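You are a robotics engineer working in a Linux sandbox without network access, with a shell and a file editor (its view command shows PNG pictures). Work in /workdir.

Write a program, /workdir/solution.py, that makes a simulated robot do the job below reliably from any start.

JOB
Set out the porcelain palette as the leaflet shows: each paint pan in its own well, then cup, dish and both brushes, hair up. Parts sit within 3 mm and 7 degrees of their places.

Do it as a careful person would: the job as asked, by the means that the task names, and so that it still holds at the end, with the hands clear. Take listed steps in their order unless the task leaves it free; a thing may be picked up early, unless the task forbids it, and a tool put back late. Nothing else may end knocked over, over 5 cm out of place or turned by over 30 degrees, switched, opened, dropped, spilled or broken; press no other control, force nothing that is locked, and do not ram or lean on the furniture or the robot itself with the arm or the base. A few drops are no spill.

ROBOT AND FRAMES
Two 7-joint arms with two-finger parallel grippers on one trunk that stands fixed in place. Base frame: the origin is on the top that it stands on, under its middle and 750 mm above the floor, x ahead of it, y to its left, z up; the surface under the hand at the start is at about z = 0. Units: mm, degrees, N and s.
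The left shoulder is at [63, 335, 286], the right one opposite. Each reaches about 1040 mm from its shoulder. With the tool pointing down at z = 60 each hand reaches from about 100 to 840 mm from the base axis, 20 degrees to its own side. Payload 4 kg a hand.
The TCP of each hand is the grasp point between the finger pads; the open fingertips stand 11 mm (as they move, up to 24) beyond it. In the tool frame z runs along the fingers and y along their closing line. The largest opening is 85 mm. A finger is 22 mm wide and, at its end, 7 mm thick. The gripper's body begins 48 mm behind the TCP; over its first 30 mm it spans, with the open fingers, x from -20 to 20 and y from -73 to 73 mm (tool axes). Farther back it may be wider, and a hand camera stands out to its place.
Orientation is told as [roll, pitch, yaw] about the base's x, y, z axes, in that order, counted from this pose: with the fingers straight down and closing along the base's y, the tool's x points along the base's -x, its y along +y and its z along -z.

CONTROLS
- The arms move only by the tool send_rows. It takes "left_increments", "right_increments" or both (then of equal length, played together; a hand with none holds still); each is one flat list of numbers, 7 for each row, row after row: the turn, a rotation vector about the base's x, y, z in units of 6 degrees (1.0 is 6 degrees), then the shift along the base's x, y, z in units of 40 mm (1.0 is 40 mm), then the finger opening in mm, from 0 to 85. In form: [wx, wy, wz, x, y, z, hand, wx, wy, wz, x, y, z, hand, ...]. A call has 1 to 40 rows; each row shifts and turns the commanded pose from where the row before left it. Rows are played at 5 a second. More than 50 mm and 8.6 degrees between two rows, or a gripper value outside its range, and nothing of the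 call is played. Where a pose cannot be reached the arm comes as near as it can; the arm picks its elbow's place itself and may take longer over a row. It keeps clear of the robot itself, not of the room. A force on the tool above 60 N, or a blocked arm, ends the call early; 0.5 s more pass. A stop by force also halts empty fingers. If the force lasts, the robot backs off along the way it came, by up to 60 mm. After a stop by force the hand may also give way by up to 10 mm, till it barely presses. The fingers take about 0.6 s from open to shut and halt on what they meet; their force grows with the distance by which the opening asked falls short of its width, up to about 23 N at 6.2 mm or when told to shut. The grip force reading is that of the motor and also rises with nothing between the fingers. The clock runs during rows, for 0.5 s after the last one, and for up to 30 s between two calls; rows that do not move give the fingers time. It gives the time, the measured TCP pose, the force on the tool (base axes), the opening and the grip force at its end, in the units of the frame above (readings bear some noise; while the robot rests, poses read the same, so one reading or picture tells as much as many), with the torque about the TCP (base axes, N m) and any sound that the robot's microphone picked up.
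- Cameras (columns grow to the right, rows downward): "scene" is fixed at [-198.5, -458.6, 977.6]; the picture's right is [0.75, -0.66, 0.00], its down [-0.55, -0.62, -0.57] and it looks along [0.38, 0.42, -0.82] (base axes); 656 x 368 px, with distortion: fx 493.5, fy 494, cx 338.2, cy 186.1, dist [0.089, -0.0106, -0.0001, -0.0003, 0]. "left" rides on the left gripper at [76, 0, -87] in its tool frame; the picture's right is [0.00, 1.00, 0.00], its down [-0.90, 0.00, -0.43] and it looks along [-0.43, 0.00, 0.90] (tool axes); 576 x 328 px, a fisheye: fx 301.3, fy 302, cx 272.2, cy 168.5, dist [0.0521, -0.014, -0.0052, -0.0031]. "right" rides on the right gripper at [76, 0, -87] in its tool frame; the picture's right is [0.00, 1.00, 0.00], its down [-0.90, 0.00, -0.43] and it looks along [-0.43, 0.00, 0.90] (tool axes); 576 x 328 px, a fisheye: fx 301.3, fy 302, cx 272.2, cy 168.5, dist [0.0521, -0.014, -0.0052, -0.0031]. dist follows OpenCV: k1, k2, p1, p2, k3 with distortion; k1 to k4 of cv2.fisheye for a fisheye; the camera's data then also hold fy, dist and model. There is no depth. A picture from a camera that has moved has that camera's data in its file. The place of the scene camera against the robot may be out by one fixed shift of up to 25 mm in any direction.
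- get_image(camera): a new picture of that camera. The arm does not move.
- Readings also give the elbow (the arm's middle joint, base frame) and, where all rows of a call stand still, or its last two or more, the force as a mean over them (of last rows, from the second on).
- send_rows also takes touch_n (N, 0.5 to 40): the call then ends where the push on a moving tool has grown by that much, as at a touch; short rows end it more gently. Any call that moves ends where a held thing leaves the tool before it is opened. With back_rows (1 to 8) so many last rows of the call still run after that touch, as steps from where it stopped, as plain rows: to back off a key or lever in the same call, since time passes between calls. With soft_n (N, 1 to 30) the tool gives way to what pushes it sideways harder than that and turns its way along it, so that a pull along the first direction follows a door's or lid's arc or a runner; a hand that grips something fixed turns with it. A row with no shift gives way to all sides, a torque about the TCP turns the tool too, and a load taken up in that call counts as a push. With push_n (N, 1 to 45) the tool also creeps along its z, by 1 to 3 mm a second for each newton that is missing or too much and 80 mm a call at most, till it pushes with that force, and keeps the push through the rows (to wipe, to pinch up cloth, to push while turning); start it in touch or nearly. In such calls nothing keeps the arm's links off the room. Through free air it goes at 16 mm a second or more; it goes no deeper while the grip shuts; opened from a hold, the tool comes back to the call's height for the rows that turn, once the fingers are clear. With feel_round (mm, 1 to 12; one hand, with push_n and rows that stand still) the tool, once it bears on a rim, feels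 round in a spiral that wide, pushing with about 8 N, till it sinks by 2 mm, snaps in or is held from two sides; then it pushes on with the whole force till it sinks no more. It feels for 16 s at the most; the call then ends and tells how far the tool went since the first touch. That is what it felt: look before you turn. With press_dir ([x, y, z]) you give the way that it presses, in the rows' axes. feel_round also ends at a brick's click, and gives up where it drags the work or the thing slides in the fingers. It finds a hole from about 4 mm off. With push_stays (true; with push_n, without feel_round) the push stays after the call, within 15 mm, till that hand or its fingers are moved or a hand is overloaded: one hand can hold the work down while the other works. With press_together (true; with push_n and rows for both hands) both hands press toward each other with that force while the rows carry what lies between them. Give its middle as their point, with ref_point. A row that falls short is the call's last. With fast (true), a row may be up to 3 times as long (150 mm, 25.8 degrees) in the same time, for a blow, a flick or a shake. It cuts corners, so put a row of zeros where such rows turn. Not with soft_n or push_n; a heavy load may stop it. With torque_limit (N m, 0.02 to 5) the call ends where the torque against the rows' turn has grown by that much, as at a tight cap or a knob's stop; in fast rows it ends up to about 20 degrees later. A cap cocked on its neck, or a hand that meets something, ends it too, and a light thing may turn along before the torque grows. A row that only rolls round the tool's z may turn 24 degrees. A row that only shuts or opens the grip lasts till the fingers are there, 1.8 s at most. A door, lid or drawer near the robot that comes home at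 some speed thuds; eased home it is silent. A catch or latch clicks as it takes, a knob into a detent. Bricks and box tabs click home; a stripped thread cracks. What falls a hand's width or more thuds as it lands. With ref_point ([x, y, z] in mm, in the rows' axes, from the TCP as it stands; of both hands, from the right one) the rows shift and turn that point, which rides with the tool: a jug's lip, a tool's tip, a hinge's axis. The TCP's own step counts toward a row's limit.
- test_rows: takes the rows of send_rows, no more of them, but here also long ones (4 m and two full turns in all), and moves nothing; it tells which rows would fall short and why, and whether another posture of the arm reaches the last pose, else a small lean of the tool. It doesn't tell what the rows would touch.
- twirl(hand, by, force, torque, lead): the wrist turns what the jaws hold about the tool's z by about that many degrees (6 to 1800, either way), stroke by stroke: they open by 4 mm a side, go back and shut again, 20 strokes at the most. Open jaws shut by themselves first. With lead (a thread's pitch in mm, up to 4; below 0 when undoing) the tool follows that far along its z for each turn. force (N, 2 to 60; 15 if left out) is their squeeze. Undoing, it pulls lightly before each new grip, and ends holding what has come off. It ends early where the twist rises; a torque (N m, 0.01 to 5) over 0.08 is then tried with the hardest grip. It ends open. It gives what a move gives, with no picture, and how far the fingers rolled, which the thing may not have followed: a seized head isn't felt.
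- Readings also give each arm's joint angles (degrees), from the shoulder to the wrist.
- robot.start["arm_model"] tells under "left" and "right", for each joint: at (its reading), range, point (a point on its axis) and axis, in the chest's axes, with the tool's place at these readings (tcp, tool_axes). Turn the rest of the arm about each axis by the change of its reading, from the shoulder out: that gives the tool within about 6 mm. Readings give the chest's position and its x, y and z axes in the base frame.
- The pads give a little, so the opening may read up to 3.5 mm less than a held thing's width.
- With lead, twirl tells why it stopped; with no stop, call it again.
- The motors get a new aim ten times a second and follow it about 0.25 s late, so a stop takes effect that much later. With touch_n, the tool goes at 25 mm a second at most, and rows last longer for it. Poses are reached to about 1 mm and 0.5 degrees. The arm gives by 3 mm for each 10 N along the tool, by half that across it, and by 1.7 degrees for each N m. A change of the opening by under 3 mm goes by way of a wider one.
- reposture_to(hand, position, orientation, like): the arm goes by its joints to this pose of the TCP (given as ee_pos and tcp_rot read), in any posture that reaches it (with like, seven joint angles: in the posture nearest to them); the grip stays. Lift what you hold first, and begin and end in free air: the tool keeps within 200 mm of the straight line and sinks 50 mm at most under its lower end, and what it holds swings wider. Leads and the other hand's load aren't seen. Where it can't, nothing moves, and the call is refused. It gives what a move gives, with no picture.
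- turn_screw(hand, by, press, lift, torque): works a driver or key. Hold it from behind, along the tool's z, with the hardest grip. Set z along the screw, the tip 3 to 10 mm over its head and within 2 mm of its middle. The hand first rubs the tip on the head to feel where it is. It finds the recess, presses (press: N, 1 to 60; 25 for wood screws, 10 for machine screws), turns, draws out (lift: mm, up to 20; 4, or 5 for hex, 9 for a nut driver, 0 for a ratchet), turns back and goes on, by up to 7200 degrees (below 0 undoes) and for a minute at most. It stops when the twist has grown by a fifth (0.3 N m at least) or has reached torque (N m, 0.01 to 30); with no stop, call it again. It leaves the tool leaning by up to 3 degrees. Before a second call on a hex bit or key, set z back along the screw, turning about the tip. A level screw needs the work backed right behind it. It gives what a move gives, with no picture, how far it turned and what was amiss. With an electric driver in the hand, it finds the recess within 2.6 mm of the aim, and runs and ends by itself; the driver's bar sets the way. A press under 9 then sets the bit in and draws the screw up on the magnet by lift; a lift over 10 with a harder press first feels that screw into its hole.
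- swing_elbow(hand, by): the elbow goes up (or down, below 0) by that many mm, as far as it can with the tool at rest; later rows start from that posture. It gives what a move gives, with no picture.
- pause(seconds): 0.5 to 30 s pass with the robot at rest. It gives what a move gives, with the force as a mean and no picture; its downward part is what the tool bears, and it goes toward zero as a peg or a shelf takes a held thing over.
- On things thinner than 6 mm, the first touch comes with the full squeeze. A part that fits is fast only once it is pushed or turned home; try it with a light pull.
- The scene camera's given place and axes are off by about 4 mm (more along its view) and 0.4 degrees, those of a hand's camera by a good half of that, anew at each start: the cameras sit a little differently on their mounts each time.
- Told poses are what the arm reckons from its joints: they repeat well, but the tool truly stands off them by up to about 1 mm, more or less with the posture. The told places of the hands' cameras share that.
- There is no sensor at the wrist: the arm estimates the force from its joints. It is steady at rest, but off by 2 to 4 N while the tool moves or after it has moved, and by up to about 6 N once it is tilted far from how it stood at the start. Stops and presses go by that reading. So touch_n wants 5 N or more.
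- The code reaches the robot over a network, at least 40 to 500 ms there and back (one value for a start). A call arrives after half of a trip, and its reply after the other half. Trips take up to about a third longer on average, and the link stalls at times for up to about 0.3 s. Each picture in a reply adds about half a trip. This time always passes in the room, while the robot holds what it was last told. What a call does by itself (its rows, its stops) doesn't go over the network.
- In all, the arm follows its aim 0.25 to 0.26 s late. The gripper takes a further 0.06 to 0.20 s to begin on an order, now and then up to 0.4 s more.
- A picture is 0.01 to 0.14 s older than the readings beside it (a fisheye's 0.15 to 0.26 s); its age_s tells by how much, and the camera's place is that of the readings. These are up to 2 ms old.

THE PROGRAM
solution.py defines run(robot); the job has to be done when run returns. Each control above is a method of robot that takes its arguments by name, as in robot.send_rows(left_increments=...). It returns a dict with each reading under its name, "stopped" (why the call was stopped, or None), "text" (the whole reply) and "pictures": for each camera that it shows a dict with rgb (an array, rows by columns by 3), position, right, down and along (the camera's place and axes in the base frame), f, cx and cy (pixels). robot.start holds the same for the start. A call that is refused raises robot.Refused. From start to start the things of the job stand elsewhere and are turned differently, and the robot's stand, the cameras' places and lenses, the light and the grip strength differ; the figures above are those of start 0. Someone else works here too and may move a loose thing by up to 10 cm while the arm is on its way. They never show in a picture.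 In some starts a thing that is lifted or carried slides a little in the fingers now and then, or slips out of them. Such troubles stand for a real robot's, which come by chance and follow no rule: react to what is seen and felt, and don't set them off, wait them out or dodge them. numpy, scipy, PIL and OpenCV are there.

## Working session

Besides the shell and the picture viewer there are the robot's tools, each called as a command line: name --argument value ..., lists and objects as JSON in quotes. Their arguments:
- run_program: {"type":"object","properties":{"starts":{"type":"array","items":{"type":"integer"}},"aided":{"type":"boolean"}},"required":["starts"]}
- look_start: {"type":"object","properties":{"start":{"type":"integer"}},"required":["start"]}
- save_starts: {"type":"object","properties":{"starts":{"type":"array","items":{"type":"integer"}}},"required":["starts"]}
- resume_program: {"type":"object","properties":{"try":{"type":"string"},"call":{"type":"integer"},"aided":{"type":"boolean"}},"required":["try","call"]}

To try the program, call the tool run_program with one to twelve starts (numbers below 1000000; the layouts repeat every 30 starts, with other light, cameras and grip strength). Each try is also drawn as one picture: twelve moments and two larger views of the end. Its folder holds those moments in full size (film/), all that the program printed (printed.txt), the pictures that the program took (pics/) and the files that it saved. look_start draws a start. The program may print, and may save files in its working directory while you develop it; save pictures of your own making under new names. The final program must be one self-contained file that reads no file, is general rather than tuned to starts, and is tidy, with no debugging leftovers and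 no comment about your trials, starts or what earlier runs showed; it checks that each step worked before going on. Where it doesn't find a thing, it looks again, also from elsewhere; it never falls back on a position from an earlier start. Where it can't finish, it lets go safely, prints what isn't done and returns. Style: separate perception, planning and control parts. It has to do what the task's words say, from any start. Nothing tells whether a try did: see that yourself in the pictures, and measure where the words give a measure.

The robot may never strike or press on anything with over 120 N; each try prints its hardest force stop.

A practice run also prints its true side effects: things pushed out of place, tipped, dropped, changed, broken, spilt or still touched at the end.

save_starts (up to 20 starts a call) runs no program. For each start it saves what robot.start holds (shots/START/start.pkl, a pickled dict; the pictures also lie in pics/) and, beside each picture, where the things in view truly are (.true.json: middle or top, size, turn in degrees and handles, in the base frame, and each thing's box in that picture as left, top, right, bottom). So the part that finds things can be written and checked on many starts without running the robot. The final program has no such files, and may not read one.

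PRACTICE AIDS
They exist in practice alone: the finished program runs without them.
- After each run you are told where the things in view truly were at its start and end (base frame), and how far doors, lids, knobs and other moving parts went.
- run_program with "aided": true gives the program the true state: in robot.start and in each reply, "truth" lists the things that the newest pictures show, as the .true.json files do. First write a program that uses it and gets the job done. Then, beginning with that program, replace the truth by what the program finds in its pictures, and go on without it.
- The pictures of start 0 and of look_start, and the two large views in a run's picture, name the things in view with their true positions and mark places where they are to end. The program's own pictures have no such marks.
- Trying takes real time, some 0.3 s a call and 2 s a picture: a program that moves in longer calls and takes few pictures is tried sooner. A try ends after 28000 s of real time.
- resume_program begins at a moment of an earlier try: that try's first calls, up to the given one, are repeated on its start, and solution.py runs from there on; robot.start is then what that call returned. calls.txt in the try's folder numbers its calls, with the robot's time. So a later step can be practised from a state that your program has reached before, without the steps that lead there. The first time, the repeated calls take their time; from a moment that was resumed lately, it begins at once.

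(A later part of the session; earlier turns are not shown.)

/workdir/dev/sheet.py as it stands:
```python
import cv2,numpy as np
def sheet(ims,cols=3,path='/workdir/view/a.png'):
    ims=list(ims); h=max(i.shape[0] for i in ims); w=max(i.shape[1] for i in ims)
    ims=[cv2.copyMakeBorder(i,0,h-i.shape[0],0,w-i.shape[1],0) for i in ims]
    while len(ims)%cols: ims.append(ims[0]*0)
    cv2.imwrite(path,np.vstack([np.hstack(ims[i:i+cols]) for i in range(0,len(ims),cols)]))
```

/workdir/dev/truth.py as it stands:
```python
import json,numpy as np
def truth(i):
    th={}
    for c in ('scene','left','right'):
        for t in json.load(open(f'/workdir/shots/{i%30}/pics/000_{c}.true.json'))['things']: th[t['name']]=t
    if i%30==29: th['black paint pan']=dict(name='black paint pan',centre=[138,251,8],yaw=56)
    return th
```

```bash
cd /workdir && cat src/60_control.py src/20_facts.py src/10_geometry.py
```

```text
# ----------------------------------------------------------------------------
# Control
# ----------------------------------------------------------------------------

ROW_SHIFT, ROW_TURN, MOST_ROWS = 40.0, 6.0, 40
HOME_JOINTS = [0, -5, 0, 85, 0, 100, 0]


class Setback(Exception):
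    """A step didn't work out; the part at hand has to be looked for and tried anew."""


class OutOfReach(Setback):
    """The arm can't make a move that was planned."""


class Misgrip(Setback):
    """The fingers didn't find the part as it was seen."""


class Slipped(Setback):
    """A part has left the fingers."""


class Stuck(Setback):
    """No hand can take a part from where it is."""


class Jammed(Setback):
    """A part, held as it is, doesn't go into its seat."""


class Hand:
    """One arm with its gripper and camera. Every move starts from the measured pose."""

    def __init__(self, robot, side):
        self.robot, self.side = robot, side
        self.reply = robot.start
        self.asked_opening = FULL_OPENING
        picture = robot.start["pictures"].get(side) or robot.get_image(camera=side)["pictures"][side]
        self.camera = Camera(picture, self.pose)
        self.load = None

    def reading(self, name):
        return self.reply[f"{self.side}_{name}"]

    @property
    def pose(self):
        axes = Rotation.from_euler("xyz", self.reading("tcp_rot"), degrees=True).as_matrix()
        return make_pose(self.reading("ee_pos"), axes) @ TOOL_DOWN

    @property
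    def stance(self):
        return stance_of(self.pose, self.side)

    @property
    def width(self):
        return float(self.reading("grip_width"))

    @property
    def eye(self):
        return place_of(self.pose @ self.camera.mount)

    def holds(self):
        return self.load is not None and self.width > self.load.width - 4.5

    def balls(self, opening=None):
        """The room that the hand takes up, with what it holds."""
        return hand_balls(max(self.width, opening or 0)) if self.load is None else self.load.balls

    def is_parked(self):
        return np.abs(self.stance - parking_stance(self.side)).max() < 5

    def is_wound_up(self):
        """Whether the arm's own choices have taken it far from the posture that is planned with."""
        upright_elbow = arm_posture(self.side, self.stance[None])[1][0]
        return abs(self.reading("joint angles")[2]) > 55 or np.linalg.norm(upright_elbow - self.reading("elbow")) > 130

    def command(self, control, **arguments):
        try:
            self.reply = control(**arguments)
        except self.robot.Refused as refusal:
            raise OutOfReach(f"the {self.side} arm refused: {refusal}") from None

    def look(self):
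        picture = self.robot.get_image(camera=self.side)["pictures"][self.side]
        return View(self.camera, self.pose, self.width, picture["rgb"])

    def rows(self, poses, opening):
        rows = []
        for start, end in zip([self.pose, *poses], poses):
            rows.append([*turn_between(start, end) / ROW_TURN, *(end - start)[:3, 3] / ROW_SHIFT, opening])
        return rows

    def increments(self, rows):
        return {f"{self.side}_increments": [round(float(value), 5) for row in rows for value in row]}

    def send(self, rows, **options):
        """Plays rows and tells why they were stopped, or None."""
        for first in range(0, len(rows), MOST_ROWS):
            self.command(self.robot.send_rows, **self.increments(rows[first:first + MOST_ROWS]), **options)
            if self.reply["stopped"]:
                break
        return self.reply["stopped"]

    def still(self, count):
        return [[0, 0, 0, 0, 0, 0, self.asked_opening]] * count

    def can_follow(self, path):
        """Asks the robot whether every stance of a path is within reach."""
        path = [self.stance, *path]
        coarse = (in_steps(path, 80 * scale, 20 * scale) for scale in itertools.count(1))
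        poses = [tool_pose(step) for step in next(steps for steps in coarse if len(steps) <= MOST_ROWS)]
        try:
            return "every row is in reach" in self.robot.test_rows(**self.increments(self.rows(poses, 50)))
        except self.robot.Refused:
            return False

    def move(self, path, opening=None, step=36.0, settle=1, **options):
        """Follows a path of stances, easing into its end, and tells why it was stopped, or None."""
        if opening is not None:
            self.asked_opening = opening
        steps = list(in_steps([self.stance, *path], step, 7.5))
        if step > 10:
            steps.insert(-1, 0.25 * [self.stance, *steps][-2] + 0.75 * steps[-1])
        rows = self.rows([tool_pose(stance) for stance in steps], self.asked_opening)
        return self.send(rows + self.still(settle), **options)

    def move_to_touch(self, path, step, force):
        return self.move(path, step=step, touch_n=force) is not None

    def lower_to_touch(self, stance, beyond):
        """Goes down gently, at most so far beyond a stance, and gives the height over it that is left."""
        self.move_to_touch([raised(stance, -beyond)], 2.0, 6)
        return self.stance[2] - stance[2]

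    def back_off(self):
        self.move([backed_off(self.stance, distance) for distance in (12, HOVER_DISTANCE)], step=20.0)

    def set_fingers(self, opening, rows=3):
        self.asked_opening = opening
        self.send(self.still(rows))

    def feel_for_hole(self, radius):
        """Feels round for a hole. If the time for that runs out the arm is left strained, which a touch eases."""
        if not self.send(self.still(2), push_n=8, feel_round=radius, press_dir=[0, 0, -1]):
            self.lower_to_touch(self.stance, 6)

    def unwind(self):
        """Goes by the joints, a little at a time, to the parking stance in the planned posture."""
        position = [float(value) for value in parking_stance(self.side)[:3]]
        joints = np.array(self.reading("joint angles"), float)
        for like in np.linspace(joints, HOME_JOINTS, 2 + int(abs(joints[2]) / 60))[1:]:
            self.command(self.robot.reposture_to, hand=self.side, position=position, orientation=[0, 0, 180],
                         like=[round(float(angle), 1) for angle in like])


# ----------------------------------------------------------------------------
# The things of the job. A part's frame lies in the middle of its underside, z up as it is to
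# stand; the palette's frame lies on the table, x along the rows of wells.
# ----------------------------------------------------------------------------


@dataclass(frozen=True)
class Kind:
    name: str
    size: tuple
    same_at: tuple  # turns about z that leave the shape as it was

    def box(self, pose, margin=0.0):
        x, y, z = self.size
        return Box(pose, (-x / 2 - margin, -y / 2 - margin, -margin),
                   (x / 2 + margin, y / 2 + margin, z + margin))


ANY_TURN = tuple(range(0, 360, 15))
PAN = Kind("pan", (21.0, 32.0, 16.0), (0, 180))
CUP = Kind("cup", (50.0, 50.0, 50.0), ANY_TURN)
DISH = Kind("dish", (50.0, 50.0, 20.0), (0, 90, 180, 270))
BRUSH = Kind("brush", (8.0, 8.0, 178.0), ANY_TURN)
PALETTE = Kind("palette", (260.0, 175.0, 15.5), (0,))
REST = Kind("brush rest", (114.0, 90.0, 22.0), (0, 180))

PALETTE_TOP = PALETTE.size[2]
WELL_FLOOR = 9.5
WELL_PLAY = {PAN: 0.55, CUP: 0.8, DISH: 0.8}
SOCKET_TOP, SOCKET_FLOOR = 46.0, 15.7
WELL_DEPTH, HOLE_DEPTH = PALETTE_TOP - WELL_FLOOR, SOCKET_TOP - SOCKET_FLOOR
SOCKET_RADIUS, HOLE_RADIUS = 9.6, 4.4
SHELL_TOP, PAINT_TOP = 14.0, 15.2
HANDLE_RADIUS, HANDLE_LENGTH, FERRULE_END = 3.7, 124.6, 148.0
AXIS_ON_REST, REST_PLATE, REST_MIDDLE = 20.0, 8.0, 85.0
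LEAFLET_WIDTH, LEAFLET_LENGTH, LEAFLET_DEPTH, LEAFLET_SLOPE = 420.0, 305.0, 190.0, 61.5

# The paints in the leaflet's order, each as it looks in the light that gives the table TABLE_RGB.
PAINTS = {
    "yellow": (275, 235, 80), "orange": (219, 140, 88), "red": (229, 64, 63),
    "pink": (240, 143, 182), "purple": (140, 81, 168), "blue": (62, 90, 193),
    "teal": (60, 173, 168), "green": (70, 153, 54), "ochre": (204, 152, 65),
    "brown": (122, 71, 51), "grey": (170, 166, 166), "black": (60, 53, 49),
}
TABLE_RGB, SHELL_RGB, SHADED_SHELL_RGB = (145, 90, 78), (235, 228, 218), (150, 135, 118)
PAN_NAMES = [paint + " pan" for paint in PAINTS]
COLOURS = {**dict(zip(PAN_NAMES, PAINTS.values())), "cup": (42, 64, 74), "dish": (150, 165, 130),
           "red brush": (185, 50, 48), "black brush": (52, 48, 45)}

# What the leaflet shows: the kind of each part and its seat in the palette, in the order of work.
SEATS = {name: (PAN, shift(41.0 * (index % 6 - 2.5), -8.5 - 51.0 * (index // 6), WELL_FLOOR))
         for index, name in enumerate(PAN_NAMES)}
SEATS["cup"] = (CUP, shift(-92.0, 51.5, WELL_FLOOR))
SEATS["dish"] = (DISH, shift(-18.0, 51.5, WELL_FLOOR))
SEATS["red brush"] = (BRUSH, shift(56.0, 51.5, SOCKET_FLOOR))
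SEATS["black brush"] = (BRUSH, shift(100.0, 51.5, SOCKET_FLOOR))
BRUSH_NAMES = ["red brush", "black brush"]
STAGES = (PAN_NAMES, ["cup"], ["dish"], BRUSH_NAMES)


def socket_boxes(palette):
    low, high = (-SOCKET_RADIUS, -SOCKET_RADIUS, 0), (SOCKET_RADIUS, SOCKET_RADIUS, SOCKET_TOP - 0.1)
    return [Box(palette @ shift(*SEATS[name][1][:2, 3]), low, high) for name in BRUSH_NAMES]


def leaflet_box(foot):
    """The leaning sheet and the room behind it; foot is the middle of its lower edge."""
    return Box(foot @ turn(-Y * LEAFLET_SLOPE), (-100, -LEAFLET_WIDTH / 2, -200),
               (LEAFLET_LENGTH, LEAFLET_WIDTH / 2, 2))


# ----------------------------------------------------------------------------
# The robot
# ----------------------------------------------------------------------------

SIDES = {"left": 1, "right": -1}
SHOULDERS = {side: np.array([60.0, sign * 330.0, 286.0]) for side, sign in SIDES.items()}
UPPER_ARM, FOREARM, WRIST_TO_TCP = 420.8, 314.4, 309.5
COLUMN_RADIUS, POLE_RADIUS = 47.0, 52.0
FINGER_WIDTH, FULL_OPENING = 22.0, 85.0


def fingertip(opening):
    """How far the fingertips stand beyond the TCP."""
    return float(np.interp(opening, (0, 21, 50, 70, 85), (24, 24, 21, 16, 11)))


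def finger_boxes(tool, opening):
    """The fingers as a camera sees them, with the shade that lies right beside the pads."""
    tip, gap = fingertip(opening), opening / 2 - 2.0
    boxes = []
    for sign in (1, -1):
        boxes += [Box(tool, (-12, sign * gap, tip - 40), (12, sign * (gap + 11), tip + 1)),
                  Box(tool, (-14, sign * gap, tip - 62), (14, sign * (gap + 24), tip - 22)),
                  Box(tool, (-20, sign * min(gap, 20), -80), (20, sign * 75, tip - 48))]
    return boxes


def fixed_robot_boxes():
    """The arms' columns, and the foot and the bracket of the camera's pole."""
    level = np.eye(4)
    columns = [Box(level, shoulder * (1, 1, 0), shoulder, COLUMN_RADIUS) for shoulder in SHOULDERS.values()]
    return columns + [Box(level, 0 * Z, 40 * Z, POLE_RADIUS), Box(level, (-115, -32, 50), (58, 32, 120))]


# ----------------------------------------------------------------------------
# Geometry: poses are 4 x 4 matrices, lengths mm, angles degrees
# ----------------------------------------------------------------------------

X, Y, Z = np.eye(3)
TOOL_DOWN = np.diag([-1.0, 1.0, -1.0, 1.0])


def make_pose(position=(0, 0, 0), axes=None):
    pose = np.eye(4)
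    pose[:3, 3] = position
    if axes is not None:
        pose[:3, :3] = axes
    return pose


def shift(x=0.0, y=0.0, z=0.0):
    return make_pose((x, y, z))


def turn(rotation_vector):
    return make_pose(axes=cv2.Rodrigues(np.radians(np.asarray(rotation_vector, float)))[0])


def nudge(six):
    """The pose for a shift (first three numbers) and a rotation vector (last three)."""
    return shift(*six[:3]) @ turn(six[3:6])


def tipped(pose, point, rotation_vector):
    """A pose turned about a point."""
    return shift(*point) @ turn(rotation_vector) @ shift(*-point) @ pose


def flat_pose(x, y, z, yaw):
    return shift(x, y, z) @ turn(Z * yaw)


def levelled(pose):
    return flat_pose(*pose[:2, 3], 0, yaw_of(pose))


def inverse(pose):
    return make_pose(-pose[:3, :3].T @ pose[:3, 3], pose[:3, :3].T)


def carry(pose, points):
    return np.asarray(points, float) @ pose[:3, :3].T + pose[:3, 3]


def place_of(pose):
    return pose[:3, 3].copy()


def bearing_of(direction):
    return math.degrees(math.atan2(direction[1], direction[0]))


def yaw_of(pose):
    return bearing_of(pose[:3, 0])


def tilt_of(pose):
    return angle_between(pose[:3, 2], Z)


def turn_between(start, end):
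    """The rotation vector, in base axes, that takes one pose's axes to another's."""
    return Rotation.from_matrix(end[:3, :3] @ start[:3, :3].T).as_rotvec(degrees=True)


def gap_between(first, second):
    return float(np.linalg.norm(first[:3, 3] - second[:3, 3]))


def angle_between(first, second):
    cosine = np.dot(first, second) / (np.linalg.norm(first) * np.linalg.norm(second))
    return math.degrees(math.acos(np.clip(cosine, -1, 1)))


def signed_angles(first, second, axis):
    return np.degrees(np.arctan2((np.cross(first, second) * axis).sum(-1), (first * second).sum(-1)))


def wrap(angle, period=360.0):
    return (angle + period / 2) % period - period / 2


def unit(vectors):
    vectors = np.asarray(vectors, float)
    return vectors / (np.linalg.norm(vectors, axis=-1, keepdims=True) + 1e-12)


class Box:
    """A block, given by two opposite corners in the frame of a pose, with a round padding all over."""

    def __init__(self, pose, low, high, padding=0.0):
        low, high = np.asarray(low, float), np.asarray(high, float)
        self.pose = pose @ shift(*(low + high) / 2)
        self.half = np.abs(high - low) / 2
        self.padding = padding

    def grown(self, margin):
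        return Box(self.pose, -self.half, self.half, self.padding + margin)

    def local(self, points):
        return (np.asarray(points, float) - self.pose[:3, 3]) @ self.pose[:3, :3]

    def contains(self, point):
        return (np.abs(self.local(point)) < self.half + self.padding).all()

    def hides(self, eye, points):
        """Whether the block lies between an eye and each of the points."""
        start = self.local(eye)
        way = self.local(points) - start
        way = np.where(np.abs(way) < 1e-9, 1e-9, way)
        half = self.half + 0.9 * self.padding
        first, second = (-half - start) / way, (half - start) / way
        enter, leave = np.minimum(first, second).max(-1), np.maximum(first, second).min(-1)
        return (enter < leave) & (enter < 1) & (leave > 0)
```

```bash
cd /workdir && cat src/32_outlines.py; cat dev/build.py dev/hooks.py dev/tmp.py
```

```text
# ----------------------------------------------------------------------------
# Perception: fitting the edges of known shapes to a picture
# ----------------------------------------------------------------------------
# An outline is an array of edge points in a thing's frame. Each has three rows: its place, the
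# direction of the edge, and the direction that leads off the face which the edge bounds.
# A face is an outline and points that show the face's colour, or None if it is white.
# A shape is a function that gives a thing's faces as an eye in the thing's frame sees them.


FINE_REACH = 3


def rectangle(middle, width, depth, spacing=4.0):
    edges = []
    for out, across, length in ((X, width, depth), (-X, width, depth), (Y, depth, width), (-Y, depth, width)):
        along = np.cross(Z, out)
        for step in np.linspace(2.5 - length / 2, length / 2 - 2.5, max(2, round(length / spacing))):
            edges.append((middle + out * across / 2 + along * step, along, out))
    return np.array(edges)


def circle(middle, radius, count):
    angles = np.arange(count) * 2 * np.pi / count
    out = np.c_[np.cos(angles), np.sin(angles), 0 * angles]
    return np.stack([middle + out * radius, np.cross(Z, out), out], 1)


def hollow(outline):
    return outline * np.array([1, 1, -1])[:, None]


def near_side(outline, eye, least=0.0):
    """The edges whose sides face an eye, at more than a least sine."""
    return outline[(unit(eye - outline[:, 0]) * outline[:, 2]).sum(1) > least]


def far_side(outline, eye):
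    return near_side(hollow(outline), eye) * np.array([1, 1, -1])[:, None]


def shifted(outline, offset):
    return outline + np.outer((1, 0, 0), offset)


def foot_face(outline, eye):
    """The lower edge of the walls that an eye sees."""
    foot = near_side(outline, eye, 0.25)
    return foot, foot[:, 0] + 6 * Z


def rim_of(name):
    """The edge of a part's well or hole, in the palette's frame."""
    kind, seat = SEATS[name]
    if kind is BRUSH:
        return circle(np.r_[seat[:2, 3], SOCKET_TOP], HOLE_RADIUS, 16)
    middle, (width, depth) = np.r_[seat[:2, 3], PALETTE_TOP], np.array(kind.size[:2]) + 2 * WELL_PLAY[kind]
    return circle(middle, width / 2, 28) if kind is CUP else rectangle(middle, width, depth, 6.0)


RIMS = {name: rim_of(name) for name in SEATS}
SOCKET_EDGES = np.concatenate([circle(np.r_[SEATS[name][1][:2, 3], SOCKET_TOP], SOCKET_RADIUS, 16)
                               for name in BRUSH_NAMES])
PALETTE_FOOT = rectangle(0 * Z, *PALETTE.size[:2], 6.0)
PAINT_EDGES = rectangle(0 * Z, 19.0, 30.0, 2.5)
PAINT_CORE = rectangle(Z * PAINT_TOP, 8.0, 16.0, 2.0)[:, 0]
PAN_FOOT = rectangle(Z * 1.0, 21.0, 32.0, 2.5)
DISH_TOP = np.concatenate([rectangle(Z * 20.0, 50.0, 50.0), hollow(rectangle(Z * 20.0, 42.2, 42.2))])
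DISH_CORE = rectangle(Z * 20.0, 46.0, 46.0)[:, 0]
DISH_FOOT = rectangle(0 * Z, 49.6, 49.6)
CUP_TOP = np.concatenate([circle(Z * 49.0, 24.9, 48), hollow(circle(Z * 49.8, 22.3, 36))])
CUP_CORE = circle(Z * 50.0, 23.5, 36)[:, 0]
CUP_FOOT = circle(0 * Z, 24.6, 48)
HANDLE_AXIS = np.arange(10.0, HANDLE_LENGTH - 4, 4.0)[:, None] * Z
HAIR_CORE = (FERRULE_END + np.arange(2.0, 12.0))[:, None] * Z


def pan_shape(eye):
    return [(shifted(far_side(PAINT_EDGES, eye), Z * PAINT_TOP), PAINT_CORE),
            (shifted(hollow(near_side(PAINT_EDGES, eye)), Z * SHELL_TOP), None), foot_face(PAN_FOOT, eye)]


def cup_shape(eye):
    return [(CUP_TOP, CUP_CORE), foot_face(CUP_FOOT, eye)]


def dish_shape(eye):
    return [(DISH_TOP, DISH_CORE), foot_face(DISH_FOOT, eye)]


def across_brush(eye, height, radius, out):
    """The edge that runs across a brush at a height, on the side toward an eye."""
    aside = unit(np.cross(Z, eye))
    middle = Z * height + radius * np.cross(aside, Z)
    return np.array([(middle + step * aside, aside, out) for step in np.linspace(-1.5, 1.5, 5)])


def handle_core(eye):
    """Points on a handle to both sides of the highlight that runs along it."""
    return np.concatenate([HANDLE_AXIS + step * unit(np.cross(Z, eye)) for step in (-2, 0, 2)])


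def ferrule_shape(eye):
    """Both ends of a brush's ferrule, which show clearly even between the fingers."""
    return [(across_brush(eye, HANDLE_LENGTH, 4.25, Z), handle_core(eye)),
            (across_brush(eye, FERRULE_END, 4.25, -Z), HAIR_CORE)]


def brush_shape(eye):
    aside = unit(np.cross(Z, eye))
    edges = [(point + sign * HANDLE_RADIUS * aside, Z, sign * aside) for point in HANDLE_AXIS for sign in (1, -1)]
    edges += list(across_brush(eye, 0.0, 2.0 * np.sign(eye[2]), -Z))
    return [(np.array(edges), handle_core(eye)), *ferrule_shape(eye)]


def palette_shape(filled, eye):
    """The palette with the parts of those names in their seats."""
    edges = [near_side(PALETTE_FOOT, eye), shifted(far_side(PALETTE_FOOT, eye), Z * PALETTE_TOP), SOCKET_EDGES]
    edges += [hollow(near_side(rim, eye) if name in filled else rim) for name, rim in RIMS.items()]
    faces = [(np.concatenate(edges), None)]
    for kind, seat in ((SEATS[name][0], place_of(SEATS[name][1])) for name in filled if name not in BRUSH_NAMES):
        faces += [(shifted(outline[::3], seat), core if core is None else core + seat)
                  for outline, core in SHAPES[kind](eye - seat)[:-1]]
    return faces


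SHAPES = {PAN: pan_shape, CUP: cup_shape, DISH: dish_shape, BRUSH: brush_shape}


def visible_edges(view, shape, pose, blockers):
    """The edges of a thing that a view shows, and for each the colour of its face."""
    faces = shape(carry(inverse(pose), view.eye))
    colours = np.full((len(faces), 3), 255.0)
    for number, (edges, core) in enumerate(faces):
        if core is not None and len(edges):
            core = carry(pose, core)
            core = core[view.sees(core)]
            colours[number] = np.median(view.colours(core), 0) if len(core) else np.nan
    outline = np.concatenate([edges for edges, _ in faces])
    colours = np.repeat(colours, [len(edges) for edges, _ in faces], 0)
    seen = view.sees(carry(pose, outline[:, 0]), blockers) & ~np.isnan(colours[:, 0])
    return outline[seen], colours[seen]


def steepest_rise(profiles, steps):
    """The step at which each profile rises most sharply, near steps preferred, and whether it is clear."""
    rise = 4 * ndimage.gaussian_filter1d(profiles, 2, axis=1, order=1)
    best = np.argmax((rise / (1 + (steps / (steps[-1] - 1)) ** 2))[:, 4:-4], 1) + 4
    before, peak, after = (rise[np.arange(len(best)), best + step] for step in (-1, 0, 1))
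    fine = np.clip(0.5 * (before - after) / np.minimum(before - 2 * peak + after, -1e-6), -2, 2)
    return steps[best] + 0.25 * fine, (peak > 8) & (np.abs(fine) < 2)


class EdgeMarks:
    """Where a picture shows the edges of a thing that is expected at a pose in the camera's frame.

    An edge is where the colour leaves that of its face. Coloured faces are shaded unevenly, so
    in a narrow search their colour is taken right beside the edge.
    """

    def __init__(self, view, shape, pose, reach, blockers):
        self.view = view
        outline, colours = visible_edges(view, shape, view.pose @ pose, blockers)
        points, along, out = outline.transpose(1, 0, 2)
        self.in_view = 0
        self.points, self.found, self.normal = points, np.zeros((0, 2)), np.zeros((0, 2))
        if not len(points):
            return
        pixels, ahead, beyond = (view.camera.pixels(carry(pose, points + step / 2)) for step in (0, along, out))
        tangent = unit(ahead - pixels)
        normal = tangent[:, ::-1] * (1, -1)
        normal *= np.sign(((beyond - pixels) * normal).sum(1))[:, None]
        steps = np.arange(-reach - 1, reach + 1.01, 0.25)
        across = pixels[:, None] + steps[:, None] * normal[:, None]
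        profile = sum(view.sample(across + side * tangent[:, None]) for side in (-1, 0, 1)) / 3
        local = (colours < 255).any(1, keepdims=True) & (reach <= FINE_REACH)
        inside = np.where(local, profile[:, :4].mean(1), colours)
        offset, clear = steepest_rise(np.linalg.norm(profile - inside[:, None], axis=2), steps)
        self.in_view = int((clear | (profile.min((1, 2)) < OVEREXPOSED)).sum())
        self.points, self.normal = points[clear], normal[clear]
        self.found = (pixels + normal * offset[:, None])[clear]

    def misses(self, pose):
        """How many pixels each edge would lie off its mark with the thing at this pose."""
        return ((self.view.camera.pixels(carry(pose, self.points)) - self.found) * self.normal).sum(1)


def fit_edges(views, shape, layout, spread, reaches, blockers=()):
    """Finds the numbers for which layout(numbers), the thing's pose in each camera, fits best.

    Each number is expected within its spread of zero. Also gives, for each view, how many edge
    points agree and how many are in view.
    """
    spread = np.asarray(spread, float)
    scaled = np.zeros(len(spread))

    def misses(values):
        return np.concatenate([mark.misses(pose) for mark, pose in zip(marks, layout(values * spread))])

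    for reach in reaches:
        marks = [EdgeMarks(view, shape, pose, reach, blockers)
                 for view, pose in zip(views, layout(scaled * spread))]
        miss = misses(scaled)
        slopes = np.stack([(misses(scaled + 0.01 * step) - miss) / 0.01 for step in np.eye(len(spread))], 1)
        for tolerance in np.array([0.7, 0.5, 0.35, 0.25, 0.25]) * reach:
            weighted = slopes.T / (1 + (miss / tolerance) ** 2) ** 2 / max(0.6, reach / 4) ** 2
            step = np.linalg.solve(weighted @ slopes + np.eye(len(spread)), weighted @ miss + scaled)
            scaled, miss = scaled - step, miss - slopes @ step
    agreeing = np.split(np.abs(miss) < 1, np.cumsum([len(mark.points) for mark in marks])[:-1])
    return scaled * spread, [(int(agrees.sum()), mark.in_view) for agrees, mark in zip(agreeing, marks)]


@dataclass
class Fit:
    pose: np.ndarray
    agreeing: int
    in_view: int

    @property
    def support(self):
        return self.agreeing / max(self.in_view, 1)


def fit_pose(view, shape, guess, spread, reaches, blockers=(), pivot=None):
    """Refines a thing's pose in one view; spread bounds its shifts and turns in the pivot's frame."""
    pivot = guess if pivot is None else pivot
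    camera, from_pivot = inverse(view.pose), inverse(pivot) @ guess
    numbers, [counts] = fit_edges(
        [view], shape, lambda six: [camera @ pivot @ nudge(six) @ from_pivot], spread, reaches, blockers)
    return Fit(pivot @ nudge(numbers) @ from_pivot, *counts)


def fit_held(view, kind, held, grip_depth, spread, blockers=()):
    """Refines the pose of a part between the pads; the spread is about the grip: ahead, across and down."""
    shape, closing = ferrule_shape if kind is BRUSH else SHAPES[kind], view.tool[:3, 1]
    pivot = make_pose(carry(view.tool, Z * grip_depth), np.c_[np.cross(Z, closing), closing, -Z])
    fits = [fit_pose(view, shape, shift(z=-slide) @ view.tool @ held, spread, (6, 4, 2.5), blockers, pivot)
            for slide in ((0, 3.5, 7) if spread[2] > 1 else (0,))]
    best = max(fits, key=lambda fit: fit.support)
    return best if best.support > fits[0].support + 0.15 else fits[0]


@dataclass
class Calibration:
    palette: np.ndarray
    mount: np.ndarray
    supports: np.ndarray  # for each view, the share of the palette's edges that agree


def calibrate(views, palette, blockers):
    """Fits the palette's pose and one camera's mount to views taken at several wrist turns."""
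    def layout(numbers):
        placed = palette @ nudge(numbers[:6])
        return [inverse(view.pose @ nudge(numbers[6:12]) @ nudge(numbers[12 + 6 * index:])) @ placed
                for index, view in enumerate(views)]

    spread = [10, 10, 0.2, 0.02, 0.02, 3] + [4, 4, 4, 0.3, 0.3, 0.3] + [0.3, 0.3, 0.3, 0.05, 0.05, 0.05] * len(views)
    numbers, counts = fit_edges(views, partial(palette_shape, ()), layout, spread, (14, 10, 7, 5, 3, 2), blockers)
    return Calibration(levelled(palette @ nudge(numbers[:6])), views[0].camera.mount @ nudge(numbers[6:12]),
                       np.array([agreeing / max(in_view, 1) for agreeing, in_view in counts]))


import glob,sys,re
s=''.join(open(f).read() for f in sorted(glob.glob('/workdir/src/*.py')))
if '--dev' in sys.argv: s+=open('/workdir/dev/hooks.py').read()
else:
    s=s.replace('    def note(self, *facts):\n        pass\n\n','')
    s=re.sub(r'(?m)^ +self\.note\(.*\n','',s)
if '--drops' in sys.argv: s+=open('/workdir/dev/drops.py').read()
compile(s,'solution.py','exec'); open('/workdir/solution.py','w').write(s); print(len(s.splitlines()),'lines')

# ---- dev hooks
import pickle as _pk, time as _time, traceback as _tb
_LOG=[]; _STATE={'n':0,'t':0}; _F=[]
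np.set_printoptions(suppress=True,precision=2,linewidth=220)
_print=print
def print(*a): _F.append(' '.join(str(x) for x in a))
def _six(a,b):
    d=inverse(a)@b; return np.r_[d[:3,3],Rotation.from_matrix(d[:3,:3]).as_rotvec(degrees=True)]
def _true(v,name):
    words=name.split()
    for t in v.truth or ():
        if all(w in t['name'] for w in words): return t
def _look2(self):
    r=self.robot.get_image(camera=self.side); _STATE['n']+=1
    v=View(self.camera,self.pose,self.width,r["pictures"][self.side]['rgb']); v.n=_STATE['n']; v.truth=r.get('truth'); v.side=self.side
    _LOG.append(('look',v.n,self.side,self.width,self.pose,self.camera.mount.copy(),v.truth,_STATE.get('name')))
    for t in v.truth or ():
        o=_POS.get(t['name']); _POS[t['name']]=t
        if o and np.linalg.norm(np.subtract(o['centre'],t['centre']))>4 and not all(w in t['name'] for w in _STATE.get('carried','-').split()): print('   MOVED pic',v.n,t['name'],o['centre'],o['yaw'],'->',t['centre'],t['yaw'],t['tilt'])
    return v
_POS={}
Hand.look=_look2
_send=Hand.send
def _send2(self,rows,**o):
    s=_send(self,rows,**o); _STATE['t']=self.reply['time_s']
    if s and (('touch_n' not in o and 'push_n' not in o) or 'as much as was asked' not in s and 'sank' not in s): print('   STOP',self.side,_STATE['t'],s,self.stance,self.width)
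    for k in self.reply:
        if 'sound' in k and self.reply[k]: print('   SOUND',_STATE['t'],self.reply[k])
    return s
Hand.send=_send2
def _cf2(self,path):
    class R:
        Refused=self.robot.Refused
        def test_rows(_,**k):
            t=real.test_rows(**k)
            if 'every row is in reach' not in t: print('   cannot follow',self.side,self.stance.round(),'to',np.round(path[-1]),len(path),np.round(self.reading('joint angles')),str(t.get('text',t))[:260].replace('\n',' '))
            return t
    real=self.robot; self.robot=R()
    try: return _cf(self,path)
    finally: self.robot=real
_cf=Hand.can_follow; Hand.can_follow=_cf2
_unw=Hand.unwind
def _unw2(self):
    j=np.round(self.reading('joint angles')); _unw(self); print('   unwind',self.side,j,np.round(self.reading('joint angles')))
Hand.unwind=_unw2
def _note(self,what,*f):
    if what=='held':
        v,hand,fit=f; load=hand.load; new=inverse(v.tool)@fit.pose; first=not hasattr(load,'seen'); _STATE['carried']=_STATE['name']; load.seen=1; what='gripped' if first else 'over seat'
        t=_true(v,_STATE['name']); k=load.part.kind
        tr='' if t is None else ('true-est',carry(inverse(v.tool),t['centre'])-carry(new,Z*k.size[2]/2),'tilt',t['tilt'])
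        print('  ',what,'pic',v.n,'w',hand.width,'d',(new-load.held)[:3,3],turn_between(load.held,new),fit.agreeing,fit.in_view,*tr)
        _LOG.append((what,v.n,k.name,load.held.copy(),new,self.world.palette.copy(),list(self.world.placed)))
    elif what=='placed':
        t=_true(f[0],f[1]); _STATE['carried']='-'; print('   placed pic',f[0].n,t and (carry(inverse(self.world.seat(f[1])),t['centre']),t['tilt']))
        _LOG.append((what,f[0].n,f[1],self.world.palette.copy(),list(self.world.placed)))
    elif what=='stray':
        vs,name,point,pose=f; t=next((t for v in vs if (t:=_true(v,name))),None); k=SEATS[name][0]
        print('   stray pics',[v.n for v in vs],pose is not None and (carry(pose,Z*k.size[2]/2),round(tilt_of(pose))),'share',_STATE.get('share'),'true',t and (t['centre'],t['tilt']))
        _LOG.append((what,[v.n for v in vs],name,point,pose,self.world.palette.copy(),list(self.world.placed),[(p.kind.name,p.pose,p.name,p.misfits,p.trust,p.astray) for p in self.world.parts],self.world.rest))
    elif what=='lean':
        t=next((t for n,t in _POS.items() if all(w in n for w in _STATE['name'].split())),None); print('   LEAN',_STATE['name'],f[0] is not None and round(tilt_of(f[0]),2),'true',t and t['tilt'])
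    elif what=='lost':
        print('   lost pic',f[0].n,f[1].stance,_true(f[0],_STATE['name']))
    else: print('  ',what,*[x[:70] if isinstance(x,str) else x for x in f])
Job.note=_note
_pick=Job.pick_up
def _pick2(self,hand,grasp):
    print('   pick',hand.side,grasp.stance,grasp.opening,'pic',_STATE['n'],'j3',hand.reading('joint angles')[2]); _LOG.append(('pick',_STATE['n'],grasp.part.kind.name,grasp.part.pose.copy())); return _pick(self,hand,grasp)
Job.pick_up=_pick2
_so=Job.set_out
def _so2(self,name,*a):
    print(name,_STATE['t']); _STATE['name']=name; return _so(self,name,*a)
Job.set_out=_so2
_cc=Job.calibrate_camera
def _cc2(self,side):
    _cc(self,side); print('   cal',side,self.world.palette[:3,3],round(yaw_of(self.world.palette),2),self.hands[side].camera.mount[:3,3])
Job.calibrate_camera=_cc2
_fp=fit_pose; _LAST=[]
def fit_pose(*a,**k):
    f=_fp(*a,**k); _LAST.append(f); del _LAST[:-3]; return f
_sp=World.sight_palette
def _sp2(self,view,blockers=()):
    old=self.palette; p=_sp(self,view,blockers); a,b=_LAST[-2:]
    if not _STATE.get('quiet'): print('   pal',a.agreeing,a.in_view,b.agreeing,b.in_view,None if p is None else _six(old,p))
    return p
World.sight_palette=_sp2
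_se=World.seating
def _se2(self,view,name):
    _STATE['quiet']=1; r=_se(self,view,name); _STATE['quiet']=0; f=_LAST[-1]; print('   seating',name,r,'pic',view.n,f.agreeing,f.in_view,_six(self.seat(name),f.pose)); return r
World.seating=_se2
_fs=fit_stray
def fit_stray(maps,kind):
    p=_fs(maps,kind); s=float(share_explained(maps,kind,p)); _STATE['share']=round(s,2)
    if len(maps)==1: print('   glimpse pic',_STATE['n'],carry(p,Z*kind.size[2]/2),round(tilt_of(p)),round(s,2))
    return p
_rv=Job.review
def _rv2(self):
    print('review',_STATE['t']); _rv(self)
Job.review=_rv2
_run=run
def run(robot):
    jobs=[]; init=Job.__init__
    def init2(self,r): init(self,r); jobs.append(self)
    Job.__init__=init2
    try: _run(robot)
    except BaseException: print(_tb.format_exc()); _print('CRASH')
    w=jobs[0].world
    _pk.dump((_LOG,w and (w.table,w.leaflet,w.palette)),open('log.pkl','wb')); print('END',_STATE['t'],w and len(w.placed),'cpu',round(_time.process_time()))
    open('log.txt','w').write('\n'.join(_F)+'\n')
from lib import *
def fl(d): return [f for f in sorted(glob.glob(f'/workdir/runs/{d}/pics/*.png'),key=lambda f:int(f.split('/')[-1].split('_')[0])) if '/000_' not in f]
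def butt_pixel(v,guess):
    c=v.project(guess); col=v.rgb[int(c[1])-25:int(c[1])+25,int(round(c[0]))-1:int(round(c[0]))+2,0].mean(1)
    g=-np.gradient(ndimage.gaussian_filter1d(col,0.8)); k=np.flatnonzero(col<0.5*(col[:12].min()+col[-12:].mean())); k=max(k[np.flatnonzero(np.diff(np.r_[-5,k])>1)]); k=k-2+np.argmax(g[k-2:k+2])
    return c[1],int(c[1])-25+k+0.5*(g[k-1]-g[k+1])/(g[k-1]-2*g[k]+g[k+1])
for d,gi,ai in (('037_start133',91,92),('037_start133',94,95),('032_start103',93,94),('025_start43',108,109)):
    fs=fl(d); sv=[view(f) for f in fs[:10]]; W=lay_of_the_land(sv)
    cal=[f for f in fs[10:22] if 'left' in f][:4]; vs=[view(f) for f in cal]
    c=calibrate(vs,flat_pose(189,-160,0,177),W.fixed_screens())
    print(d,'cal',c.palette[:3,3],round(yaw_of(c.palette),2),six(vs[0].camera.mount,c.mount),c.supports)
    W.palette=c.palette; W.placed=list(SEATS)[:15]
    v0=view(fs[gi-1],c.mount); s=[s for s in spot_things(v0,W.table,W.table_screens()) if s.name=='black brush'][0]
    g=view(fs[gi],c.mount,8); held=centred(inverse(g.tool)@s.pose,BRUSH)
    print('  brush',s.pose[:3,3],'butt row exp/seen',butt_pixel(g,carry(g.tool@held,0*Z)))
    a=view(fs[ai],c.mount,8); p=W.sight_palette(a,[BRUSH.box(a.tool@held,2)])
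    free=fit_pose(a,partial(palette_shape,W.placed),p,(6,6,5,0.6,0.6,2),(5,3,2),W.screens())
    hole=carry(SEATS['black brush'][1],Z*HOLE_DEPTH)
    print('  hole by cal',carry(c.palette,hole),'aim view',carry(p,hole),'free fit',carry(free.pose,hole),'butt',carry(a.tool@held,0*Z),butt_pixel(a,carry(a.tool@held,0*Z)))
```

```bash
cd /workdir && cat dev/lib.py | head -60; ls runs | sed 's/_start.*//' | sort | uniq -c | tr '\n' ' '; echo; sed -n '/red brush/,$p' runs/025_start43/log.txt | cut -c1-220
```

```text
import glob,json,sys,time,pickle
sys.path.insert(0,'/workdir/dev')
exec(''.join(open(f).read() for f in sorted(glob.glob('/workdir/src/*.py'))),globals())
from truth import truth
from sheet import sheet
np.set_printoptions(suppress=True,precision=2,linewidth=200)
TOLD=make_pose((76,0,-87),Rotation.from_matrix(np.array([[0,1,0],[-.9042,0,-.427],[-.427,0,.9042]]).T).as_matrix())
def pic(path):
    path=path.replace('.png',''); j=json.load(open(path+'.json')); j['rgb']=cv2.imread(path+'.png')[:,:,::-1].copy(); return j
def view(path,mount=None,opening=85,tool=None,camera=None):
    j=pic(path); told=Camera(j,np.eye(4)).mount
    if tool is None: tool=told@inverse(TOLD)
    if camera is None:
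        camera=Camera(j,tool)
        if mount is not None: camera.mount=mount
    v=View(camera,tool,opening,j['rgb']); v.path=path; return v
def draw(v,pts=(),scale=1,im=None,col=(255,0,0)):
    if im is None: im=cv2.resize(v.rgb[:,:,::-1].astype(np.uint8),None,fx=scale,fy=scale,interpolation=cv2.INTER_CUBIC)
    if len(pts):
        for p in v.project(np.array(pts).reshape(-1,3)): cv2.circle(im,tuple(int(round(a*16)) for a in (p+.5)*scale-.5),10,col,-1,16,4)
    return im
def box_points(b,n=25):
    P=[]
    for ax in range(3):
        for s in itertools.product((1,-1),(1,-1)):
            for t in np.linspace(-1,1,n):
                q=list(s); q.insert(ax,t); P.append(np.array(q)*b.half)
    return carry(b.pose,P)
def outline_points(v,kind,pose,filled=()):
    sh=partial(palette_shape,filled) if kind is PALETTE else SHAPES[kind]
    return carry(pose,visible_edges(v,sh,pose,())[0][:,0])
class Run:
    def __init__(s,d):
        d='/workdir/runs/'+d; s.d=d; s.log,s.room=pickle.load(open(d+'/log.pkl','rb'))
        s.files=[f for f in sorted(glob.glob(d+'/pics/*.png'),key=lambda f:int(f.split('/')[-1].split('_')[0])) if '/000_' not in f and 'scene' not in f]
        s.looks={e[1]:e for e in s.log if e[0]=='look'}
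        s.err={e[2]:e[5] for e in s.looks.values()}
    def view(s,n):
        e=s.looks[n]; v=view(s.files[n-1],s.err[e[2]].copy(),e[3],e[4]); v.truth=e[6]; v.name=e[7]; v.side=e[2]; v.n=n; return v
    def of(s,what): return [e for e in s.log if e[0]==what]
KINDS={k.name:k for k in (PAN,CUP,DISH,BRUSH)}
def crop(v,point,size,scale,sets):
    im=None
    for pts,col in sets: im=draw(v,pts,scale,im,col)
    if im is None: im=draw(v,(),scale)
    c=(v.project(np.array(point))*scale).astype(int); h=int(size*scale/2); im=cv2.copyMakeBorder(im,h,h,h,h,0)
    return im[max(c[1],0):max(c[1],0)+2*h,max(c[0],0):max(c[0],0)+2*h].copy()
def six(a,b):
    d=inverse(a)@b; return np.r_[d[:3,3],Rotation.from_matrix(d[:3,:3]).as_rotvec(degrees=True)]
def world_at(r,e):
    W=World(*r.room); W.palette=e[5]; W.placed=list(e[6]); W.parts=[Part(KINDS[k],p,n,100,t,m,a) for k,p,n,m,t,a in e[7]]; W.rest=e[8]; return W
      1 003       1 004       1 005      12 006       2 007       1 008       2 009       6 010       1 011      12 012       4 013      12 014      12 015       8 016       6 017       1 018       1 019       1 020       1 021       1 022       4 023       1 024      12 025       1 026       1 027       1 028       1 029      12 030       4 031      12 032       6 033      12 034       1 035       1 036      12 037       1 038       1 039 
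red brush 769.8
   unwind right [-82.  -4. -75.  72.  -4. 110.   6.] [  7.  -2.   6.  73.   0. 109.  -2.]
   pick right [ 428.1  -498.7    43.28    9.9   -30.  ] 30.0 pic 100 j3 22.3
   gripped pic 101 w 8.0 d [-0.59 -0.03  0.32] [ 0.  0. -0.] 10 10 true-est [ 0.68 -0.03 -0.36] tilt 90
   pick left [ 244.56 -380.91   27.48 -120.29   30.  ] 30.0 pic 102 j3 -23.9
   gripped pic 103 w 8.0 d [-0.   -0.01 -0.  ] [ 0. -0.  0.] 0 0 true-est [ 1.25  0.57 -0.43] tilt 89
   over seat pic 104 w 8.0 d [-0.    0.22 -0.  ] [ 0. -0.  0.] 0 0 true-est [ 1.25 -0.25 -0.21] tilt 0
   pal 158 174 159 174 [ 0.26  0.03  0.02 -0.03 -0.01 -0.08]
   touch [-0.05 -1.17  0.9   0.02  0.2 ]
   placed pic 105 (array([ 1.45, -1.7 , 89.3 ]), 2)
   seating red brush True pic 105 42 56 [-0.62  0.48  0.92  1.14  1.71 -0.  ]
black brush 858.2
   pick right [ 419.41 -449.79   43.28    9.94  -30.  ] 30.0 pic 106 j3 28.8
   gripped pic 107 w 8.0 d [-0.48  0.01  0.23] [-0.    0.01  0.  ] 10 10
   cannot follow left [ 267. -344.  116. -120.   15.] to [   5. -228.  122. -165.  -60.] 12 [ 59.  60. -24.  50.  10.  63.  46.] left hand would fall short: row 15, 16, 17, 18, 19 (row 15: the arm would meet the robot's 
   cannot follow left [ 267. -344.  116. -120.   15.] to [   5. -228.  122. -165.  -60.] 13 [ 59.  60. -24.  50.  10.  63.  46.] left hand would fall short: row 16, 17, 18, 19, 20 (row 16: the arm would meet the robot's 
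   cannot follow left [ 267. -344.  116. -120.   15.] to [   5. -228.  122. -165.  -60.] 13 [ 59.  60. -24.  50.  10.  63.  46.] left hand would fall short: row 16, 17, 18, 19, 20 (row 16: the arm would meet the robot's 
   cannot follow left [340. 320. 499.  -0.   0.] to [   5. -228.  122. -165.  -60.] 12 [ 18.  -3.  15.  74.   0. 109.  -3.] left hand would fall short: row 24, 25, 26, 27, 28 (row 24: the arm would meet the robot's body;
   cannot follow left [340. 320. 499.  -0.   0.] to [   5. -228.  122. -165.  -60.] 13 [ 18.  -3.  15.  74.   0. 109.  -3.] left hand would fall short: row 24, 25, 26, 27, 28 (row 24: the arm would meet the robot's body;
   cannot follow left [340. 320. 499.  -0.   0.] to [   5. -228.  122. -165.  -60.] 13 [ 18.  -3.  15.  74.   0. 109.  -3.] left hand would fall short: row 25, 26, 27, 28, 29 (row 25: the arm would meet the robot's body;
   cannot follow left [340. 320. 499.  -0.   0.] to [   5. -228.  122.   15.   60.] 12 [ 18.  -3.  15.  74.   0. 109.  -3.] left hand would fall short: row 23, 24, 25, 26, 27, 28 (row 23: the arm would meet the robot's b
   cannot follow left [340. 320. 499.  -0.   0.] to [   5. -228.  122.   15.   60.] 13 [ 18.  -3.  15.  74.   0. 109.  -3.] left hand would fall short: row 23, 24, 25, 26, 27, 28 (row 23: the arm would meet the robot's b
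   cannot follow left [340. 320. 499.  -0.   0.] to [   5. -228.  122.   15.   60.] 13 [ 18.  -3.  15.  74.   0. 109.  -3.] left hand would fall short: row 24, 25, 26, 27, 28, 29 (row 24: the arm would meet the robot's b
   cannot follow left [340. 320. 499.  -0.   0.] to [  11. -227.  133. -165.  -52.] 12 [ 18.  -3.  15.  74.   0. 109.  -3.] left hand would fall short: row 24, 25, 26, 27, 28 (row 24: the arm would meet the other arm; sh
   cannot follow left [340. 320. 499.  -0.   0.] to [  11. -227.  133. -165.  -52.] 13 [ 18.  -3.  15.  74.   0. 109.  -3.] left hand would fall short: row 24, 25, 26, 27, 28 (row 24: the arm would meet the other arm; sh
   cannot follow left [340. 320. 499.  -0.   0.] to [  11. -227.  133. -165.  -52.] 13 [ 18.  -3.  15.  74.   0. 109.  -3.] left hand would fall short: row 25, 26, 27, 28, 29 (row 25: the arm would meet the other arm; sh
   pick left [ 248.38 -378.5    25.95 -120.58   45.  ] 30.0 pic 108 j3 -43.3
   gripped pic 109 w 8.3 d [-0.    0.01 -0.  ] [-0.  0.  0.] 0 0
   over seat pic 110 w 8.3 d [-0.   -0.08 -0.  ] [-0. -0. -0.] 0 0
   pal 412 450 411 450 [-0.37  0.17  0.53 -0.02  0.04 -0.03]
   touch [-1.21 -0.13  0.01 -0.08 -0.2 ]
   placed pic 111 None
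   seating black brush True pic 111 44 56 [-0.13 -0.08  0.73 -0.13 -0.57  0.  ]
review 954.6
   pal 329 420 328 420 [ 0.95 -0.04  0.45 -0.01  0.02  0.17]
   seating yellow pan None pic 112 23 40 [-0.85 -0.06  0.54 -0.02 -0.01  0.13]
   seating yellow pan False pic 113 19 40 [ 0.53 -1.15  0.53 -0.02  0.03 -0.35]
   seating yellow pan True pic 114 26 40 [-0.16 -0.07  0.29 -0.01 -0.03  0.25]
   seating yellow pan True pic 115 38 40 [-0.32 -0.05  0.53 -0.02 -0.01  0.35]
   seating yellow pan True pic 116 29 40 [ 0.4  -0.19  0.14 -0.07 -0.02  0.83]
   seating orange pan None pic 112 30 40 [-1.14 -0.17  0.54 -0.01 -0.   -1.18]
   seating orange pan True pic 113 31 40 [ 0.14 -0.71  0.52 -0.02 -0.   -0.55]
   seating red pan True pic 112 32 40 [-0.7   0.39  0.51 -0.02  0.    0.1 ]
   seating pink pan False pic 112 23 40 [-1.2  -0.7   0.53 -0.01 -0.   -0.15]
   seating pink pan True pic 113 20 40 [-0.22 -0.75  0.47 -0.02  0.02 -0.15]
   seating purple pan True pic 112 32 40 [-0.86 -0.12  0.54 -0.01  0.01 -0.34]
   seating blue pan False pic 112 29 40 [-2.34  0.25  0.51 -0.02  0.   -0.07]
   seating blue pan True pic 113 32 40 [-0.32  0.34  0.43 -0.02  0.02 -0.08]
   seating teal pan True pic 112 29 40 [-0.85  0.62  0.54 -0.01  0.01 -1.16]
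   seating green pan False pic 112 36 40 [-0.66  1.02  0.56 -0.02  0.01 -0.81]
   seating green pan True pic 113 31 40 [-0.05  0.79  0.49 -0.02 -0.01  0.6 ]
   seating ochre pan True pic 112 32 40 [-1.06 -0.3   0.53 -0.01  0.01 -0.55]
   seating brown pan True pic 112 35 40 [-0.61 -0.29  0.55 -0.02  0.02  2.07]
   seating grey pan False pic 112 28 40 [-1.84  0.75  0.53 -0.01 -0.   -0.67]
   seating grey pan True pic 113 22 40 [-0.07 -0.19  0.47 -0.02  0.01  0.17]
   seating black pan True pic 112 22 40 [ 0.95 -0.49  0.54 -0.01  0.   -1.06]
   seating cup True pic 112 45 84 [-0.07  0.58  0.5  -0.03  0.02  0.  ]
   seating dish True pic 112 55 92 [-1.44  0.07  0.47 -0.05  0.04  0.19]
   seating red brush True pic 112 39 56 [ 0.04 -0.16  0.65  0.46  0.98 -0.  ]
   seating black brush True pic 112 14 26 [-0.07  0.08  0.48 -0.75 -0.36  0.  ]
The palette is set out.
END 998.5 16 cpu 43
```

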